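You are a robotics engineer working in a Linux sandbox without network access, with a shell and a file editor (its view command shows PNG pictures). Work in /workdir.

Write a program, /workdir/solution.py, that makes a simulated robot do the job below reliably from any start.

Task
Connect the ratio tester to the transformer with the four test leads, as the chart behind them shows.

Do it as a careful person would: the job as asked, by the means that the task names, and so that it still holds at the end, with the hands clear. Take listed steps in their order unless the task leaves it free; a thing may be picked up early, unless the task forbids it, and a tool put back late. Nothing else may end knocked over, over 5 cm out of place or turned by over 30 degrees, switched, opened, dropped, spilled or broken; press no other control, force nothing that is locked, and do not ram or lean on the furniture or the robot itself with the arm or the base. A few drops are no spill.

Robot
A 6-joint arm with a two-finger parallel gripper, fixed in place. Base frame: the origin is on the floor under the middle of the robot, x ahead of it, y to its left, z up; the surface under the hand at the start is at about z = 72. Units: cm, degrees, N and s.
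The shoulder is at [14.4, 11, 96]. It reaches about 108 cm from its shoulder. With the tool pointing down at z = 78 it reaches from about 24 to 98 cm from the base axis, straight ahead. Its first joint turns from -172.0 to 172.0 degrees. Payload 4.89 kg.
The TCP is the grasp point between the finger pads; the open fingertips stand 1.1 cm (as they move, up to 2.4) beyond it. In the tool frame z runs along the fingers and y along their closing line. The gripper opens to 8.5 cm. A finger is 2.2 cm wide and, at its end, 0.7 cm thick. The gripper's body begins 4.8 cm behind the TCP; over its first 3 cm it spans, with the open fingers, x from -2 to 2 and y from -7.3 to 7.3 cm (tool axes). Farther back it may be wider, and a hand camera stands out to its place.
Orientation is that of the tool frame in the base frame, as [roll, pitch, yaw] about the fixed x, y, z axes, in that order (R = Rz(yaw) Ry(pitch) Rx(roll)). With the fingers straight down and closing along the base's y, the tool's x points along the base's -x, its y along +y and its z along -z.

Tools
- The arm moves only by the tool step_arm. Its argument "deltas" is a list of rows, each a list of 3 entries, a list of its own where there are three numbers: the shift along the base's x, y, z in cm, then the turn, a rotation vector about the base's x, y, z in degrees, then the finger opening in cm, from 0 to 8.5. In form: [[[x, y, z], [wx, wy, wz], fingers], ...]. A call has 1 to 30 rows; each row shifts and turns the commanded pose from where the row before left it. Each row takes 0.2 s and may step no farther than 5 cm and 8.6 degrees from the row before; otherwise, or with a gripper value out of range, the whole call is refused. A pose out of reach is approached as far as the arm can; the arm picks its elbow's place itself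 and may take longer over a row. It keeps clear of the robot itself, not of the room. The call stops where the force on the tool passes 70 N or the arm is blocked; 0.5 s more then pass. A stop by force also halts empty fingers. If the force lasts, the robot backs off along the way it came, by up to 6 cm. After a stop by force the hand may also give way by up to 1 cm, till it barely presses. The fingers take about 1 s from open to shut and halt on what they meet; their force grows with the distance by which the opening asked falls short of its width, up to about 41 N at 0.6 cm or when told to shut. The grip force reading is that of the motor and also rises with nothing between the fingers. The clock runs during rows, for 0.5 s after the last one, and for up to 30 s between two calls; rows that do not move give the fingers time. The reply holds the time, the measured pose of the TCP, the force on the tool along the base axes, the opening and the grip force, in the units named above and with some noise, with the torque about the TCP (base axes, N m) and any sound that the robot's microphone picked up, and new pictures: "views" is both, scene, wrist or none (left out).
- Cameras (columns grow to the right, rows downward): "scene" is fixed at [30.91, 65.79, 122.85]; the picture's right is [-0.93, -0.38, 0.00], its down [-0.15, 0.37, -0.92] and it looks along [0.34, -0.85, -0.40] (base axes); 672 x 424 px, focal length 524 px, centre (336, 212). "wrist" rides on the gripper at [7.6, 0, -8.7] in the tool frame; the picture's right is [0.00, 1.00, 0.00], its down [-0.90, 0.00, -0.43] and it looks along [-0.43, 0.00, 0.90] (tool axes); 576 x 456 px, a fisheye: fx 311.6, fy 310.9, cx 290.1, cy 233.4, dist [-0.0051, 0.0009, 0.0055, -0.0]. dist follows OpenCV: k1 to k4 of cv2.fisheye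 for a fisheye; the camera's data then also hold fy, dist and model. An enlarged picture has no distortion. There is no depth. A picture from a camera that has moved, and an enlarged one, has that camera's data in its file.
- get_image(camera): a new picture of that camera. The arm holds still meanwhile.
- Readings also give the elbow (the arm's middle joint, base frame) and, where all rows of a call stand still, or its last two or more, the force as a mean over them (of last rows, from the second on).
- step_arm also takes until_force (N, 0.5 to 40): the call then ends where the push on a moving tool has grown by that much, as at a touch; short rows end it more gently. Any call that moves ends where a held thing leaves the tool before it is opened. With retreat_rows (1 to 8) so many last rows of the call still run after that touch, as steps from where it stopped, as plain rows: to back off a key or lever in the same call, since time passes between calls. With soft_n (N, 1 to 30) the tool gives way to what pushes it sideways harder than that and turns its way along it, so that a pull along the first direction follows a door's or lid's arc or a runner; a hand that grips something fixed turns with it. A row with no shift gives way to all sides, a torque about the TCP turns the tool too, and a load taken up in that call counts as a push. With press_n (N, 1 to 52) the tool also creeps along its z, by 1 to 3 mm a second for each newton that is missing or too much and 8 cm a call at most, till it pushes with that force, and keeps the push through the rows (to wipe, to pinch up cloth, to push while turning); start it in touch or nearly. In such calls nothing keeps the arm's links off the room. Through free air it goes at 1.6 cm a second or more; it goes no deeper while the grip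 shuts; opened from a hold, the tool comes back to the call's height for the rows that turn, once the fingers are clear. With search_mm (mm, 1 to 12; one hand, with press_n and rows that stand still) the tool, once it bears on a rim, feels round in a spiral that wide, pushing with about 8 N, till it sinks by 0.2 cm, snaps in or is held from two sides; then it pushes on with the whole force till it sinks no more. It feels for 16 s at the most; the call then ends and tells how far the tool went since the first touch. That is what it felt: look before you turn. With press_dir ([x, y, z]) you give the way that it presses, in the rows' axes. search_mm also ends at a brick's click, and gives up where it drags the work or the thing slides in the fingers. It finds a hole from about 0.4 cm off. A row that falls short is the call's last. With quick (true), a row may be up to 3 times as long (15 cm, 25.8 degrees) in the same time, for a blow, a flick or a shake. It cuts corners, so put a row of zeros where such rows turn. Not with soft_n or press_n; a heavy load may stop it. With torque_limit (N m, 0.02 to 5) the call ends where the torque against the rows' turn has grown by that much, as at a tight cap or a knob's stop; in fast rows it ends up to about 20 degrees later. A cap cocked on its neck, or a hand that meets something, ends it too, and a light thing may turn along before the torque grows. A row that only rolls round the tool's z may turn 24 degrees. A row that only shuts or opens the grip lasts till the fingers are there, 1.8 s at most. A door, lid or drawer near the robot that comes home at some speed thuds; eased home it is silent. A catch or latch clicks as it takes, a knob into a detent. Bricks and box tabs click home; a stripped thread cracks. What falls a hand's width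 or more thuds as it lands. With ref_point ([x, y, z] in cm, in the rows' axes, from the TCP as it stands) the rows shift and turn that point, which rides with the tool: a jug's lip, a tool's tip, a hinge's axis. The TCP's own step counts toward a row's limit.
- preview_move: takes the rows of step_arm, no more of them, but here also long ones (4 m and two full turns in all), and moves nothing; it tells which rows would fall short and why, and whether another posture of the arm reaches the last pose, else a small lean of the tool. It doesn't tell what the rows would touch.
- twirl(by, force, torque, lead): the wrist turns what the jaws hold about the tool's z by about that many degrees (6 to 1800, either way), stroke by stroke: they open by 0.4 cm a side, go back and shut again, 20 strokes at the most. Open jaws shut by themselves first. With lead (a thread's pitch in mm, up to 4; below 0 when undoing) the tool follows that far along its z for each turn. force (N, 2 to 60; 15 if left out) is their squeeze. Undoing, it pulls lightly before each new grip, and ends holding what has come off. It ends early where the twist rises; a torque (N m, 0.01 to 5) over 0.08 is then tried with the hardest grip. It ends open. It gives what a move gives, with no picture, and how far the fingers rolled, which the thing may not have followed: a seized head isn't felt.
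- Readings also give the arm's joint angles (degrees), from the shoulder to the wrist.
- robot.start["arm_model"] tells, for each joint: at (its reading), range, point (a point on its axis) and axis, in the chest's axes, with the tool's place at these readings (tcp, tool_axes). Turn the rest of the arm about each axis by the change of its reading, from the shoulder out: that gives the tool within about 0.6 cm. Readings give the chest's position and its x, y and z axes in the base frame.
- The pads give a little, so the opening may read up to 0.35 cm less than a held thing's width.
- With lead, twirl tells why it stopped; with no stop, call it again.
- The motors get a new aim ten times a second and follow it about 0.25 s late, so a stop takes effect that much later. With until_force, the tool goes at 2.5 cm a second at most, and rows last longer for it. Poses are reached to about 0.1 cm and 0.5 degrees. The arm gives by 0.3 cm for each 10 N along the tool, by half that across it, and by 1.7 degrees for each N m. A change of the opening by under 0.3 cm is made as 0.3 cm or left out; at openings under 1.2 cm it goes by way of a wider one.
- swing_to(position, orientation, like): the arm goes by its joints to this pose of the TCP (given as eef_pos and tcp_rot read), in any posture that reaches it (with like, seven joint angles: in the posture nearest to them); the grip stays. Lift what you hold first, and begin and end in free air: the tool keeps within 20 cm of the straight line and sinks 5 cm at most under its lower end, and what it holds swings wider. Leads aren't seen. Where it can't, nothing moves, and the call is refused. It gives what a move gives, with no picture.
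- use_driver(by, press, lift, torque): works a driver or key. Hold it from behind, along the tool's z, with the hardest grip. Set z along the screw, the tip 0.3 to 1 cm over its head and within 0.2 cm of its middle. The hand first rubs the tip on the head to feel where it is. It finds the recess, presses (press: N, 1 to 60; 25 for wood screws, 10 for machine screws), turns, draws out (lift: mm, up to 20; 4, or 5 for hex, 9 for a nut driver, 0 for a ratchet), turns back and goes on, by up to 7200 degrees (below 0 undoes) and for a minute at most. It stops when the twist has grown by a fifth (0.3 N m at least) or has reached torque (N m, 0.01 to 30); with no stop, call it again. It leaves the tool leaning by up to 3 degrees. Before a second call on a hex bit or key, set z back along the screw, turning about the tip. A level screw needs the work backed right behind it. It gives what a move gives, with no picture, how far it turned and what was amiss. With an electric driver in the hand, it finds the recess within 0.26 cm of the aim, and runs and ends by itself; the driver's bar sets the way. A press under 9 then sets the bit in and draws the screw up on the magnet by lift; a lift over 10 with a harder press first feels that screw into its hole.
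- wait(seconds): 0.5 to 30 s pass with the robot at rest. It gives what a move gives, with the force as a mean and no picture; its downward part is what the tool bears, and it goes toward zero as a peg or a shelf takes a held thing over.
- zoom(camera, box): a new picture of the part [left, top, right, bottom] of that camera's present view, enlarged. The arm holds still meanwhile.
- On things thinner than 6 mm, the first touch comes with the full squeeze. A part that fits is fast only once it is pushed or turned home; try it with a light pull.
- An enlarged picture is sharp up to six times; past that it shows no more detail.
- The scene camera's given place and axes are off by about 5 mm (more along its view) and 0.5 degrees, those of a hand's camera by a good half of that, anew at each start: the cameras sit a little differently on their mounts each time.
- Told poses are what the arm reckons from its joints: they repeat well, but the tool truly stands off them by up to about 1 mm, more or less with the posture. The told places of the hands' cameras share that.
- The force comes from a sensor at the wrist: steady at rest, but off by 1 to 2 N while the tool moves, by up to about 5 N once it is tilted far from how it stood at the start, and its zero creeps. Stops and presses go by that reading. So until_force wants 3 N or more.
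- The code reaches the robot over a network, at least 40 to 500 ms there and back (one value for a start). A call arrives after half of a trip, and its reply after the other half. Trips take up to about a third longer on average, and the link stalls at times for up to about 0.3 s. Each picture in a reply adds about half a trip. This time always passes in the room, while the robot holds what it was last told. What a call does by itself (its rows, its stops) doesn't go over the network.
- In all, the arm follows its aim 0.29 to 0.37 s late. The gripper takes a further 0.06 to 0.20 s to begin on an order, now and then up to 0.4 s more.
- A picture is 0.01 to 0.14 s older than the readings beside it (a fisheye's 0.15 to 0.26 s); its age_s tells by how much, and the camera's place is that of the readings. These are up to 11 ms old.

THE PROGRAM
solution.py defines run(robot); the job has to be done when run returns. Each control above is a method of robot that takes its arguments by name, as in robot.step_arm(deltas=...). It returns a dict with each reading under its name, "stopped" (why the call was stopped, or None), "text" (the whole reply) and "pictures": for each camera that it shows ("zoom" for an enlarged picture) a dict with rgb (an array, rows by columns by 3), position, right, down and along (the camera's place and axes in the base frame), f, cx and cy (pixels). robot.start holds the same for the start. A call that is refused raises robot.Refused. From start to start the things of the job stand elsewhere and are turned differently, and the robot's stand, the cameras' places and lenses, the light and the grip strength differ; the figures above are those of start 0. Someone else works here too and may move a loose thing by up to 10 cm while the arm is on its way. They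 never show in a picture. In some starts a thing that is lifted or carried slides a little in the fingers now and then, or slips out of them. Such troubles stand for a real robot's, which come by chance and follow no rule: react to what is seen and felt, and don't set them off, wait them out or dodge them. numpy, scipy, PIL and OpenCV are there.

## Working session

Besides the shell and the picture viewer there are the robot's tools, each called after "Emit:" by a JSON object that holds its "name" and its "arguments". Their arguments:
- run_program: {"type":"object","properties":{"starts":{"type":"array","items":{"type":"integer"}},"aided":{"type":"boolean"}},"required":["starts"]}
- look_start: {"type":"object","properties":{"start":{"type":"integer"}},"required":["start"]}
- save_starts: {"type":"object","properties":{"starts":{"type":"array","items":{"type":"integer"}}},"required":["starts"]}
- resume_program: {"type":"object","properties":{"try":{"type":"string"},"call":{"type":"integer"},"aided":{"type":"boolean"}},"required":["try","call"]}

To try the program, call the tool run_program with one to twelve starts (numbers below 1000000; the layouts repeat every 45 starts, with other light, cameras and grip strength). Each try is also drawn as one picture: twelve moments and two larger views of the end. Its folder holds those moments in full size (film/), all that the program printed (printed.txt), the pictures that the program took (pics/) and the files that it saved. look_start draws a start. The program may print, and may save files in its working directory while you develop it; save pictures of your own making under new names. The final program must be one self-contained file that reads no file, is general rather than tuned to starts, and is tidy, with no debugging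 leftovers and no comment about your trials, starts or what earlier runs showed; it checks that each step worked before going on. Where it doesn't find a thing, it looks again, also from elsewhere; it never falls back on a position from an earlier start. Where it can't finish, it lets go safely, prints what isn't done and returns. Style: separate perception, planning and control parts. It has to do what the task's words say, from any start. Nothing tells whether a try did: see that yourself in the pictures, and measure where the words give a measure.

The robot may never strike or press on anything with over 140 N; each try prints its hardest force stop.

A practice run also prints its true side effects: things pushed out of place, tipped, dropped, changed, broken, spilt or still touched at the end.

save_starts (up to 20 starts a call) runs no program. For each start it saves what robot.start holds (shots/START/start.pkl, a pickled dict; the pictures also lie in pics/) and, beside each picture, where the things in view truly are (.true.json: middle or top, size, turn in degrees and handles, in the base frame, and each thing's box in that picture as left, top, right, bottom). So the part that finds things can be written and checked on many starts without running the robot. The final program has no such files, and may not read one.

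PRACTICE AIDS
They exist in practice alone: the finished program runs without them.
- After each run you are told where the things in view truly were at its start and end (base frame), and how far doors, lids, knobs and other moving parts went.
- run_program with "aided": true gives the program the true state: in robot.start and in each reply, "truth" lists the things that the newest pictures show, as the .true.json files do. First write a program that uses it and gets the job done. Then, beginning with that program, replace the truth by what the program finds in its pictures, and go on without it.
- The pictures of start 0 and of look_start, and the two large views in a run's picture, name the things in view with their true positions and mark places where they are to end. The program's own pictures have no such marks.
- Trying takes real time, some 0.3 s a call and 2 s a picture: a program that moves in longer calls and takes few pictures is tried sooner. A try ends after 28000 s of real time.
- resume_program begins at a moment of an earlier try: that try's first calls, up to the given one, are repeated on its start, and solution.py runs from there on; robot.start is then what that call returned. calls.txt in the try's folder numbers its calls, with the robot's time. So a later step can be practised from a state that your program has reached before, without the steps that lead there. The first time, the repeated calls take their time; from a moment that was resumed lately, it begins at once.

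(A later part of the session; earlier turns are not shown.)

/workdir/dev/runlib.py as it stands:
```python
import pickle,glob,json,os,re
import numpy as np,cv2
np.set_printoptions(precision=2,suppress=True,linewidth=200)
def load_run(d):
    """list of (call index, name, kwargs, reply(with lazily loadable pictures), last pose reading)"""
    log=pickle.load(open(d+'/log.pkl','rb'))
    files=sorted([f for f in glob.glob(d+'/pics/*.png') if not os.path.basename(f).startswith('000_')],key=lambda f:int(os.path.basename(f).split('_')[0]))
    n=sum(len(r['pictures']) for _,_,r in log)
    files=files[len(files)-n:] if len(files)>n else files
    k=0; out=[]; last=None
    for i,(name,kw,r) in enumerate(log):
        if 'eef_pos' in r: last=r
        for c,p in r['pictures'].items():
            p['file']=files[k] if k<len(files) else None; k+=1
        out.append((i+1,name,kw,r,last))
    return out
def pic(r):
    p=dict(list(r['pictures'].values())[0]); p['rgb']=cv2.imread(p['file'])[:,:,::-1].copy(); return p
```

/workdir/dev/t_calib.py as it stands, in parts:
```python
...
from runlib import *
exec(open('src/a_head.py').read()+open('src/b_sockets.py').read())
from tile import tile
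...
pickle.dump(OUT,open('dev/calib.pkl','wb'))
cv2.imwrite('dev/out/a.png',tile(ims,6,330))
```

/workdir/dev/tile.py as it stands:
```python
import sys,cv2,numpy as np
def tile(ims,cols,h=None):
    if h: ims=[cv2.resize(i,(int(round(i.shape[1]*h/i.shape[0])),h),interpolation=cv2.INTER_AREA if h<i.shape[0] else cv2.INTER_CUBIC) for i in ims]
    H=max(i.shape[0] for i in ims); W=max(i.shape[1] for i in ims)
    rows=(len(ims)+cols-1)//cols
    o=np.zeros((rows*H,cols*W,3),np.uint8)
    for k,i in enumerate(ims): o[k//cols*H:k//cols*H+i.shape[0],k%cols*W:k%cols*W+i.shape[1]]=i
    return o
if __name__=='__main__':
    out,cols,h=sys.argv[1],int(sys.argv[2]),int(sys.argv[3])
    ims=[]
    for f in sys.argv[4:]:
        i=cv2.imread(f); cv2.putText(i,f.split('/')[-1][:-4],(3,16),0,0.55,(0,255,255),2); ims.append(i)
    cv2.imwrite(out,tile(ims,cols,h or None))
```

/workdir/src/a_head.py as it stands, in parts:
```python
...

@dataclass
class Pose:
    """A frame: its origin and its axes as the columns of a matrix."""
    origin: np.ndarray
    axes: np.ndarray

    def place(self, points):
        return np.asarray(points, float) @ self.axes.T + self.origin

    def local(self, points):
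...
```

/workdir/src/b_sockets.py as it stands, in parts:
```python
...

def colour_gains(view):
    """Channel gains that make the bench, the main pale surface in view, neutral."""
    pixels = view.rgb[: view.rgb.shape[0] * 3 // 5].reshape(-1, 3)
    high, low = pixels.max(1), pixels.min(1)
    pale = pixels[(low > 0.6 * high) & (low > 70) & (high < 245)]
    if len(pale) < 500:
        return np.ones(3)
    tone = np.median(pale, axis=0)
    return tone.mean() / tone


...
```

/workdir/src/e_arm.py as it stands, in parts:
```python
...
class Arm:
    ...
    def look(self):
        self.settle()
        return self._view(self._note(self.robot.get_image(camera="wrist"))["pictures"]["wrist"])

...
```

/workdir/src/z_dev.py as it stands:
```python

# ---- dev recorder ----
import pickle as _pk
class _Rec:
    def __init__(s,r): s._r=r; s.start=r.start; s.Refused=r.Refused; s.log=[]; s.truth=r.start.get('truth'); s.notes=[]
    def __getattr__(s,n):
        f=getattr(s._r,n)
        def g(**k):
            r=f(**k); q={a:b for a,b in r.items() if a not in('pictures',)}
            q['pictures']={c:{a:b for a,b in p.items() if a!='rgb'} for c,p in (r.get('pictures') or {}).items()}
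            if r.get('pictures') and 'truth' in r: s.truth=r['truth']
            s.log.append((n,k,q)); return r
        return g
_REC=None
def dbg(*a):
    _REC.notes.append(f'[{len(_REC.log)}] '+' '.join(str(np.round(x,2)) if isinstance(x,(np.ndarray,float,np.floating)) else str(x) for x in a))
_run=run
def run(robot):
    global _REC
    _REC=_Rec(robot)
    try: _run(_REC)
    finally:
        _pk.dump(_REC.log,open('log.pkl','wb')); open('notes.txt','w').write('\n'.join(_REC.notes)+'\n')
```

Emit:
{"name": "run_program", "arguments": {"starts": [0,1,31], "aided": true}}

```text
start 0: the program crashed; ended at 42 s after 27 calls; force stops 0; side effects: none; picture: runs/011_start0/film.png
truly, at the start (base frame, cm): red test lead middle [58.7, 15.7, 72.2]; red plug middle [70.6, 18.3, 72.6], turned -105.0 degrees; red plug middle [67.8, 7.5, 72.6], turned -105.0 degrees; black test lead middle [51.5, -7.0, 72.2]; black plug middle [62.8, -2.4, 72.6], turned -94.0 degrees; black plug middle [61.9, -13.6, 72.6], turned -94.0 degrees; yellow test lead middle [51.0, -22.5, 72.2]; yellow plug middle [62.3, -17.6, 72.6], turned -94.0 degrees; yellow plug middle [61.4, -28.8, 72.6], turned -94.0 degrees; blue test lead middle [47.4, -42.5, 72.2]; blue plug middle [58.9, -38.4, 72.6], turned -98.0 degrees; blue plug middle [57.4, -49.5, 72.6], turned -98.0 degrees
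truly, at the end (base frame, cm): red test lead middle [58.7, 15.7, 72.2]; red plug middle [70.6, 18.3, 72.6], turned -105.0 degrees; red plug middle [67.8, 7.5, 72.6], turned -105.0 degrees; black test lead middle [51.5, -7.0, 72.2]; black plug middle [62.8, -2.4, 72.6], turned -94.0 degrees; black plug middle [61.9, -13.6, 72.6], turned -94.0 degrees; yellow test lead middle [51.0, -22.5, 72.2]; yellow plug middle [62.3, -17.6, 72.6], turned -94.0 degrees; yellow plug middle [61.4, -28.8, 72.6], turned -94.0 degrees; blue test lead middle [47.4, -42.5, 72.2]; blue plug middle [58.9, -38.4, 72.6], turned -98.0 degrees; blue plug middle [57.4, -49.5, 72.6], turned -98.0 degrees
Traceback (most recent call last):
  File "solution.py", line 461, in run
    try: _run(_REC)
         ~~~~^^^^^^
  File "solution.py", line 400, in run
    P={n:make_panel(n,S[n]) for n in S}; socks={**P['tester'].sockets,**P['transformer'].sockets}
         ~~~~~~~~~~^^^^^^^^
  File "solution.py", line 293, in make_panel
    return Panel(name, frame, {label: Pose(point, frame.axes) for label, point in zip(TERMINALS[name], points)})
           ^^^^^
NameError: name 'Panel' is not defined

start 1: the program crashed; ended at 34 s after 27 calls; force stops 0; side effects: none; picture: runs/011_start1/film.png
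truly, at the start (base frame, cm): red test lead middle [57.3, -15.2, 72.3]; red plug middle [69.0, -11.5, 72.6], turned -100.0 degrees; red plug middle [67.0, -22.7, 72.7], turned -99.0 degrees; black test lead middle [54.6, -23.3, 72.3]; black plug middle [65.6, -17.9, 72.7], turned -91.0 degrees; black plug middle [65.4, -29.1, 72.6], turned -91.0 degrees; yellow test lead middle [56.8, -45.0, 72.2]; yellow plug middle [66.2, -37.2, 72.6], turned -78.0 degrees; yellow plug middle [68.6, -48.1, 72.6], turned -78.0 degrees; blue test lead middle [52.9, -65.6, 72.2]; blue plug middle [62.3, -57.8, 72.6], turned -78.0 degrees; blue plug middle [64.7, -68.8, 72.6], turned -78.0 degrees
truly, at the end (base frame, cm): red test lead middle [57.3, -15.2, 72.3]; red plug middle [69.0, -11.5, 72.6], turned -100.0 degrees; red plug middle [67.0, -22.7, 72.7], turned -99.0 degrees; black test lead middle [54.6, -23.3, 72.3]; black plug middle [65.6, -17.9, 72.7], turned -91.0 degrees; black plug middle [65.4, -29.1, 72.6], turned -91.0 degrees; yellow test lead middle [56.8, -45.0, 72.2]; yellow plug middle [66.2, -37.2, 72.6], turned -78.0 degrees; yellow plug middle [68.6, -48.1, 72.6], turned -78.0 degrees; blue test lead middle [52.9, -65.6, 72.2]; blue plug middle [62.3, -57.8, 72.6], turned -78.0 degrees; blue plug middle [64.7, -68.8, 72.6], turned -78.0 degrees
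Traceback (most recent call last):
  File "solution.py", line 461, in run
    try: _run(_REC)
         ~~~~^^^^^^
  File "solution.py", line 400, in run
    P={n:make_panel(n,S[n]) for n in S}; socks={**P['tester'].sockets,**P['transformer'].sockets}
         ~~~~~~~~~~^^^^^^^^
  File "solution.py", line 293, in make_panel
    return Panel(name, frame, {label: Pose(point, frame.axes) for label, point in zip(TERMINALS[name], points)})
           ^^^^^
NameError: name 'Panel' is not defined

start 31: the program crashed; ended at 30 s after 27 calls; force stops 0; side effects: none; picture: runs/011_start31/film.png
truly, at the start (base frame, cm): red test lead middle [42.6, -15.8, 72.3]; red plug middle [53.5, -10.2, 72.6], turned -89.0 degrees; red plug middle [53.5, -21.5, 72.6], turned -92.0 degrees; black test lead middle [39.8, -24.2, 72.3]; black plug middle [50.1, -17.4, 72.7], turned -86.0 degrees; black plug middle [50.9, -28.6, 72.6], turned -86.0 degrees; yellow test lead middle [41.1, -39.8, 72.3]; yellow plug middle [53.1, -37.0, 72.6], turned -104.0 degrees; yellow plug middle [50.2, -47.9, 72.6], turned -100.0 degrees; blue test lead middle [38.6, -43.0, 72.3]; blue plug middle [50.9, -43.1, 72.7], turned -115.0 degrees; blue plug middle [45.6, -53.1, 72.6], turned -118.0 degrees
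truly, at the end (base frame, cm): red test lead middle [42.6, -15.8, 72.3]; red plug middle [53.5, -10.2, 72.6], turned -89.0 degrees; red plug middle [53.5, -21.5, 72.6], turned -92.0 degrees; black test lead middle [39.8, -24.2, 72.3]; black plug middle [50.1, -17.4, 72.7], turned -86.0 degrees; black plug middle [50.9, -28.6, 72.6], turned -86.0 degrees; yellow test lead middle [41.1, -39.8, 72.3]; yellow plug middle [53.1, -37.0, 72.6], turned -104.0 degrees; yellow plug middle [50.2, -47.9, 72.6], turned -100.0 degrees; blue test lead middle [38.6, -43.0, 72.3]; blue plug middle [50.9, -43.1, 72.7], turned -115.0 degrees; blue plug middle [45.6, -53.1, 72.6], turned -118.0 degrees
Traceback (most recent call last):
  File "solution.py", line 461, in run
    try: _run(_REC)
         ~~~~^^^^^^
  File "solution.py", line 400, in run
    P={n:make_panel(n,S[n]) for n in S}; socks={**P['tester'].sockets,**P['transformer'].sockets}
         ~~~~~~~~~~^^^^^^^^
  File "solution.py", line 293, in make_panel
    return Panel(name, frame, {label: Pose(point, frame.axes) for label, point in zip(TERMINALS[name], points)})
           ^^^^^
NameError: name 'Panel' is not defined
```

```bash
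cd /workdir; for d in runs/011_*; do echo $d; grep -v push $d/notes.txt | cut -c1-130 | head -70; done | head -120; grep -B1 released runs/011_*/notes.txt | grep push | cut -c1-100
```

```text
runs/011_start0

runs/011_start1

runs/011_start31
```

```bash
cd /workdir; python3 - <<'E'
s=open('src/b_sockets.py').read()
s=s.replace('''def colour_gains''','''@dataclass
class Panel:
    """An instrument's front. Its frame lies amid its sockets, x pointing into it."""
    name: str
    frame: Pose
    sockets: dict


def colour_gains''',1)
open('src/b_sockets.py','w').write(s)
E
cat src/a_head.py src/b_sockets.py src/e_arm.py dev/x_aided.py src/z_dev.py > solution.py
```

```text
(no output)
```

Emit:
{"name": "run_program", "arguments": {"starts": [0,1,31], "aided": true}}

```text
start 0: the program ran to its end; ended at 461 s after 309 calls; force stops 0; side effects: none; picture: runs/012_start0/film.png
truly, at the start (base frame, cm): red test lead middle [58.7, 15.7, 72.2]; red plug middle [70.6, 18.3, 72.6], turned -105.0 degrees; red plug middle [67.8, 7.5, 72.6], turned -105.0 degrees; black test lead middle [51.5, -7.0, 72.2]; black plug middle [62.8, -2.4, 72.6], turned -94.0 degrees; black plug middle [61.9, -13.6, 72.6], turned -94.0 degrees; yellow test lead middle [51.0, -22.5, 72.2]; yellow plug middle [62.3, -17.6, 72.6], turned -94.0 degrees; yellow plug middle [61.4, -28.8, 72.6], turned -94.0 degrees; blue test lead middle [47.4, -42.5, 72.2]; blue plug middle [58.9, -38.4, 72.6], turned -98.0 degrees; blue plug middle [57.4, -49.5, 72.6], turned -98.0 degrees
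truly, at the end (base frame, cm): red test lead middle [69.8, -18.5, 78.6]; red plug middle [72.2, 5.9, 77.5], turned -89.0 degrees; red plug middle [72.0, -30.6, 77.5], turned -91.0 degrees; black test lead middle [62.0, -10.4, 73.7]; black plug middle [72.2, 1.0, 77.5], turned -90.0 degrees; black plug middle [72.2, -22.0, 77.5], turned -90.0 degrees; yellow test lead middle [62.7, -22.2, 74.1]; yellow plug middle [72.2, -4.0, 77.5], turned -90.0 degrees; yellow plug middle [72.2, -40.7, 77.5], turned -90.0 degrees; blue test lead middle [61.2, -23.3, 74.5]; blue plug middle [72.2, -9.0, 77.5], turned -90.0 degrees; blue plug middle [72.2, -36.4, 77.5], turned -90.0 degrees

start 1: the program ran to its end; ended at 361 s after 289 calls; force stops 0; side effects: none; picture: runs/012_start1/film.png
truly, at the start (base frame, cm): red test lead middle [57.3, -15.2, 72.3]; red plug middle [69.0, -11.5, 72.6], turned -100.0 degrees; red plug middle [67.0, -22.7, 72.7], turned -99.0 degrees; black test lead middle [54.6, -23.3, 72.3]; black plug middle [65.6, -17.9, 72.7], turned -91.0 degrees; black plug middle [65.4, -29.1, 72.6], turned -91.0 degrees; yellow test lead middle [56.8, -45.0, 72.2]; yellow plug middle [66.2, -37.2, 72.6], turned -78.0 degrees; yellow plug middle [68.6, -48.1, 72.6], turned -78.0 degrees; blue test lead middle [52.9, -65.6, 72.2]; blue plug middle [62.3, -57.8, 72.6], turned -78.0 degrees; blue plug middle [64.7, -68.8, 72.6], turned -78.0 degrees
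truly, at the end (base frame, cm): red test lead middle [61.9, -26.7, 73.7]; red plug middle [72.2, -9.0, 77.5], turned -90.0 degrees; red plug middle [72.1, -45.6, 77.5], turned -90.0 degrees; black test lead middle [64.3, -23.0, 75.0]; black plug middle [72.1, -14.0, 77.5], turned -90.0 degrees; black plug middle [72.2, -37.0, 77.5], turned -90.0 degrees; yellow test lead middle [64.6, -42.0, 73.5]; yellow plug middle [71.8, -23.1, 72.6], turned -28.0 degrees; yellow plug middle [72.2, -55.7, 77.5], turned -90.0 degrees; blue test lead middle [56.2, -54.7, 74.1]; blue plug middle [62.2, -55.7, 72.6], turned 98.0 degrees; blue plug middle [72.2, -51.4, 77.5], turned -90.0 degrees

start 31: the program ran to its end; ended at 325 s after 312 calls; force stops 0; side effects: none; picture: runs/012_start31/film.png
truly, at the start (base frame, cm): red test lead middle [42.6, -15.8, 72.3]; red plug middle [53.5, -10.2, 72.6], turned -89.0 degrees; red plug middle [53.5, -21.5, 72.6], turned -92.0 degrees; black test lead middle [39.8, -24.2, 72.3]; black plug middle [50.1, -17.4, 72.7], turned -86.0 degrees; black plug middle [50.9, -28.6, 72.6], turned -86.0 degrees; yellow test lead middle [41.1, -39.8, 72.3]; yellow plug middle [53.1, -37.0, 72.6], turned -104.0 degrees; yellow plug middle [50.2, -47.9, 72.6], turned -100.0 degrees; blue test lead middle [38.6, -43.0, 72.3]; blue plug middle [50.9, -43.1, 72.7], turned -115.0 degrees; blue plug middle [45.6, -53.1, 72.6], turned -118.0 degrees
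truly, at the end (base frame, cm): red test lead middle [46.8, -27.1, 74.5]; red plug middle [57.2, -9.0, 77.5], turned -90.0 degrees; red plug middle [57.2, -45.6, 77.5], turned -90.0 degrees; black test lead middle [51.9, -20.8, 75.2]; black plug middle [57.2, -14.0, 77.5], turned -90.0 degrees; black plug middle [57.2, -36.9, 77.5], turned -92.0 degrees; yellow test lead middle [46.8, -40.1, 73.2]; yellow plug middle [56.0, -23.7, 72.7], turned -65.0 degrees; yellow plug middle [56.6, -55.7, 77.4], turned -91.0 degrees; blue test lead middle [47.2, -39.4, 73.6]; blue plug middle [56.9, -24.0, 77.5], turned -89.0 degrees; blue plug middle [57.2, -51.4, 77.5], turned -90.0 degrees
```

```bash
cd /workdir; for d in runs/012_*; do echo $d; grep -v -e push -e '  now' -e 'held grasp' $d/notes.txt | cut -c1-110 | head -50; done | head -130; grep -h -B1 released runs/012_*/notes.txt | grep push | cut -c1-100
```

```text
runs/012_start0
[27] mount [-0.31  0.16 -0.01 -0.    0.   -0.  ] [73.42  5.97 77.39]
[30] red 0 plug [70.5  18.33 72.64] -15.0
[40]   grasp None [-0.04  0.06  0.07] 1.29 41.1
[47]   held front [-0.2   0.05  2.22] 19.8 1.29 [0.05 0.89 0.44]     
[49]   in 0.18 [-1.2  0.7  2.3] True
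[50]   search 0.89 stopped in row 3: it sank and bears again, or is held from two sides; the commanded pose is
[61]   held released [-0.13 -0.01  2.24] 19.7 2.59 [-0.84  0.1   0.62]         snap      
[65] black 0 plug [62.7  -2.39 72.64] -4.0
[75]   grasp None [-0.01  0.   -0.06] 1.33 40.4
[82]   held front [-0.17 -0.02  2.15] 20.0 1.29 [-0.46  1.01  0.7 ]     
[84]   in 0.16 [-0.1  0.6  0.2] True
[85]   search 1.02 stopped in row 3: it sank and bears again, or is held from two sides; the commanded pose is
[96]   held released [-0.12 -0.03  2.07] 19.8 2.55 [-0.96  1.16  0.44]        snap       
[100] blue 1 plug [ 57.3  -49.49  72.64] -8.0
[110]   grasp None [-0.04  0.01  0.02] 1.29 40.7
[117]   held front [-0.17 -0.07  2.18] 19.9 1.29 [-0.54  0.66  0.59]     
[119]   in 0.14 [-0.3  0.6 -0.1] True
[120]   search 0.94 stopped in row 3: it sank and bears again, or is held from two sides; the commanded pose i
[131]   held released [-0.19  0.01  2.21] 19.9 2.59 [-0.86  1.03  0.53]        snap       
[135] yellow 1 plug [ 61.3  -28.79  72.64] -4.0
[145]   grasp None [ 0.03 -0.01  0.01] 1.29 41.3
[152]   held front [-0.22 -0.04  2.26] 20.0 1.29 [-0.72  0.93  0.4 ]     
[154]   in 0.62 [-5.1  1.9  3. ] False
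[165]   held released [-0.2   0.01  2.11] 20.1 2.59 [-0.64  0.58  0.98]       snap       
[169] black 1 plug [ 61.8  -13.59  72.64] -4.0
[179]   grasp None [-0.01  0.04  0.01] 1.29 41.3
[186]   held front [-0.23 -0.04  2.23] 20.0 1.29 [-0.15  1.19  0.65]     
[188]   in 0.24 [-0.7  1.2  0.5] True
[189]   search 1.02 stopped in row 3: it sank and bears again, or is held from two sides; the commanded pose i
[200]   held released [-0.23 -0.02  2.22] 19.8 2.59 [-0.43  0.78  0.05]         snap      
[204] yellow 0 plug [ 62.31 -17.74  72.64] 23.0
[214]   grasp None [ 0.03 -0.04  0.01] 1.29 40.8
[221]   held front [-0.19 -0.04  2.17] 20.0 1.29 [-0.07  0.58  1.03]     
[223]   in 0.23 [0.2 0.4 0.1] True
[224]   search 1.14 stopped in row 3: it sank and bears again, or is held from two sides; the commanded pose i
[234]   held released [-0.13  0.    2.17] 20.1 2.55 [-0.44  0.93  0.94]       snap       
[238] blue 0 plug [ 58.8  -38.17  72.64] -18.0
[248]   grasp None [-0.08 -0.01 -0.02] 1.29 40.4
[255]   held front [-0.23 -0.01  2.21] 20.3 1.29 [-0.02  0.68  0.98]     
[257]   in 0.16 [-0.3  0.6  0.3] True
[258]   search 1.04 stopped in row 3: it sank and bears again, or is held from two sides; the commanded pose i
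[269]   held released [-0.15 -0.02  2.18] 20.0 2.59 [-0.76  0.3   0.83]        snap       
[273] red 1 plug [68.11  6.65 72.64] 27.0
[283]   grasp None [-0.05  0.03 -0.01] 1.33 40.4
[290]   held front [-0.02 -0.01  2.11] 20.2 1.29 [-0.12  0.68  0.76]     
[292]   in 0.18 [-0.6  1.5  1. ] True
[293]   search 0.88 stopped in row 3: it sank and bears again, or is held from two sides; the commanded pose i
[305]   held released [ 0.08 -0.04  2.08] 19.3 2.59 [-0.2   0.62  0.44]           snap     
runs/012_start1
[27] mount [ 0.24  0.22  0.38 -0.    0.    0.  ] [73.46 -9.   77.44]
[30] red 0 plug [ 68.9  -11.48  72.64] -10.0
[40]   grasp None [-0.01  0.03 -0.01] 1.27 30.9
[47]   held front [-0.15  0.01  2.2 ] 20.3 1.27 [ 1.63  0.45 -0.32]     
[49]   in 0.51 [ 0.8  0.2 -1.2] True
[61]   held released [-0.16 -0.01  2.17] 20.2 2.59 [ 0.93 -0.49 -0.7 ]         snap      
[65] black 0 plug [ 65.5  -17.9   72.74] -1.0
[75]   grasp None [0.06 0.02 0.02] 1.27 30.6
[82]   held front [-0.17  0.01  2.15] 15.2 1.27 [ 0.91  0.04 -0.52]     
[84]   in 0.09 [ 0.5  0.2 -0.8] True
[85]   search 0.71 stopped in row 3: it sank and bears again, or is held from two sides; the commanded pose is
[98]   held released [ 0.19 -0.    2.01] 12.7 2.59 [ 0.46 -0.1  -0.92]            snap     
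[102] blue 1 plug [ 64.6  -68.82  72.64] 12.0
[112]   grasp None [0.01 0.03 0.08] 1.27 30.4
[119]   held front [-0.11 -0.02  2.24] 20.2 1.27 [ 1.14 -0.04 -0.27]     
[121]   in 0.14 [ 1.6 -0.2 -1.4] True
[122]   search 0.99 stopped in row 3: it sank and bears again, or is held from two sides; the commanded pose i
[133]   held released [0.03 0.02 2.2 ] 20.4 2.59 [ 0.76  0.02 -0.76]        snap       
[137] yellow 1 plug [ 68.5  -48.12  72.64] 12.0
[147]   grasp None [-0.07 -0.02  0.01] 1.27 31.2
[154]   held front [-0.23 -0.03  2.26] 20.3 1.27 [ 0.91  0.01 -0.8 ]     
[156]   in 0.22 [ 1.4  0.2 -0.6] True
[157]   search 1.19 stopped in row 3: it sank and bears again, or is held from two sides; the commanded pose i
[167]   held released [-0.21 -0.01  2.2 ] 20.3 2.59 [ 0.83 -0.68 -1.33]       snap       
[171] black 1 plug [ 65.3  -29.1   72.64] -1.0
[181]   grasp None [ 0.01 -0.01 -0.01] 1.32 30.7
[188]   held front [-0.14  0.01  2.19] 20.1 1.27 [ 1.34  0.32 -0.7 ]     
[190]   in 0.56 [-3.9  0.8  1.7] False
[201]   held released [-0.11 -0.01  2.16] 20.0 2.59 [ 1.1  -0.16 -0.46]       snap       
[205] yellow 0 plug [ 66.1  -37.22  72.64] 12.0
[215]   grasp None [-0.03  0.04 -0.02] 1.32 30.8
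[222]   held front [-0.2   0.03  2.16] 19.91 1.27 [ -0.19 -36.31  -3.01]     
[224]   in -0.12 [ -2.8 -29.6  -3.8] True
[225]   search 0.11 None
[243]   held released [ 3.09 -0.78  5.68] 1.29 2.59 [ 0.96  0.03 -0.44]                      
[247] blue 0 plug [ 62.3  -55.69  72.64] -172.0
[251] skip
[254] red 1 plug [ 68.11 -23.25  72.74] -29.0
[264]   grasp stopped in row 1: the force on the tool changed by as much as was asked; the commanded pose now 
[271]   held front [-0.13 -0.03  2.43] 19.0 1.27 [ 0.76 -0.02 -0.72]     
[273]   in 0.04 [-0.3  0.6 -0.4] True
[274]   search 0.9 stopped in row 3: it sank and bears again, or is held from two sides; the commanded pose is
[285]   held released [-0.11  0.02  2.5 ] 17.6 2.59 [ 0.6   0.54 -1.08]         snap      
runs/012_start31
[27] mount [-0.   -0.06 -0.1   0.    0.    0.  ] [58.47 -8.95 77.53]
[30] red 0 plug [ 53.4  -10.2   72.64] 1.0
[40]   grasp None [-0.01 -0.04 -0.02] 1.29 36.9
[47]   held front [-0.18 -0.01  2.19] 20.0 1.29 [-0.99  0.1   0.01]     
[49]   in 0.46 [-0.5  0.3  0.2] True
[61]   held released [-0.15 -0.    2.21] 19.8 2.59 [ 0.09  0.25 -0.7 ]         snap      
[65] black 0 plug [ 50.   -17.41  72.74] 4.0
[75]   grasp None [ 0.02 -0.02 -0.02] 1.33 36.2
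[82]   held front [-0.17 -0.06  2.15] 18.0 1.33 [-0.09  0.37  0.05]     
[84]   in 0.11 [-0.4 -1.   0. ] True
[85]   search 0.93 stopped in row 3: it sank and bears again, or is held from two sides; the commanded pose is
[97]   held released [-0.14  0.02  2.14] 17.4 2.59 [-0.9   0.12 -0.51]           snap     
[101] blue 1 plug [ 45.51 -53.05  72.64] -28.0
[111]   grasp None [-0.01  0.03  0.01] 1.33 36.9
[118]   held front [-0.1   0.04  2.23] 20.2 1.29 [ 0.31  0.08 -0.31]     
[120]   in 0.46 [-1.2 -0.3 -1.1] True
[132]   held released [-0.13  0.01  2.2 ] 19.9 2.59 [-0.28 -0.31 -0.45]         snap      
[136] yellow 1 plug [ 50.1  -47.98  72.74] -9.0
[146]   grasp None [ 0.01 -0.05 -0.01] 1.33 36.7
[153]   held front [-0.16 -0.02  2.13] 17.1 1.33 [ 0.12  0.38 -0.83]     
[155]   in 0.08 [-0.4 -0.6 -0.5] True
[156]   search 0.78 stopped in row 3: it sank and bears again, or is held from two sides; the commanded pose i
[168]   held released [-0.05  0.01  2.25] 16.7 2.59 [-0.18  0.36 -0.59]                
[172] black 1 plug [ 50.8  -28.61  72.64] 4.0
[182]   grasp None [-0.01 -0.04 -0.02] 1.29 36.5
[189]   held front [-0.22 -0.04  2.18] 20.1 1.29 [-1.22  0.2  -0.34]     
[191]   in 0.59 [-1.2  0.3  0.1] True
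[203]   held released [-0.21 -0.    2.19] 19.7 2.59 [ 0.07 -0.18 -0.23]        snap       
[207] yellow 0 plug [ 53.   -36.98  72.64] -14.0
[217]   grasp None [-0.01 -0.04  0.01] 1.29 37.2
[224]   held front [-0.08 -0.01  2.26] 12.8 1.29 [-0.29 -2.22  0.32]     
[226]   in 0.05 [-0.9 -1.5 -1. ] True
[227]   search 0.46 stopped in row 3: it sank and bears again, or is held from two sides; the commanded pose i
[238]   held released [ 0.18 -0.2   3.19] 21.47 2.59 [ 0.69  0.7  -0.46]               
[242] blue 0 plug [ 52.13 -42.02  72.64] -49.0
[252]   grasp None [ 0.04 -0.    0.  ] 1.29 36.8
[56]     push 1.44 [-21.   -0.3   4.7]         snap 
[91]     push 1.47 [-24.9   0.1   5.1]        snap  
[126]     push 1.46 [-25.    4.7   4. ]        snap  
[160]     push 1.54 [-23.9   5.4   5.3]       snap  
[195]     push 1.49 [-24.7   2.7   4. ]         snap 
[229]     push 1.54 [-20.5  -1.4   4.2]       snap  
[264]     push 1.49 [-24.8   0.8   4.8]        snap  
[300]     push 1.34 [-30.2   4.3   6.9]           snap
[56]     push 1.44 [-23.7  -1.    5.4]         snap 
[93]     push 1.72 [-22.5   0.1  -0.7]            snap
[128]     push 1.41 [-24.    5.6   4.3]        snap  
[162]     push 1.49 [-21.    5.2   2.5]       snap  
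[196]     push 1.48 [-24.2   4.2   5. ]       snap  
[238]     push 1.92 [-44.1  -5.    2.7]                 
[280]     push 1.33 [-22.1   3.1   1.1]         snap 
[56]     push 1.45 [-22.8  -3.6   2.8]         snap 
[92]     push 1.45 [-29.   -0.8   1.4]           snap
[127]     push 1.42 [-20.8   1.    0.5]         snap 
[163]     push 0.87 [-41.2   4.2   2.1]           
[198]     push 1.44 [-26.8   1.7   4.3]        snap  
[233]     push 0.48 [-39.5  -1.2   5.1]          
[269]     push 1.26 [-32.3  -0.4   6.3]           snap
[303]     push 1.42 [-22.9   1.6   3.6]        snap 
```

```bash
cd /workdir; cat > dev/overviews.py <<'E'
import sys; sys.path.insert(0,'dev')
from runlib import *
from tile import tile
ims=[]
for d in sys.argv[1:]:
    for i,n,k,r,l in load_run(d):
        if n=='get_image' and l['eef_pos'][2]>105 and i>10:
            im=pic(r)['rgb'][:,:,::-1][30:330,30:546].copy(); cv2.putText(im,d[-7:]+' '+str(i),(3,16),0,0.55,(0,255,255),2); ims.append(im)
cv2.imwrite('dev/out/a.png',tile(ims,3))
E
python3 dev/overviews.py runs/012_start1 runs/012_start31
```

```text
(no output)
```

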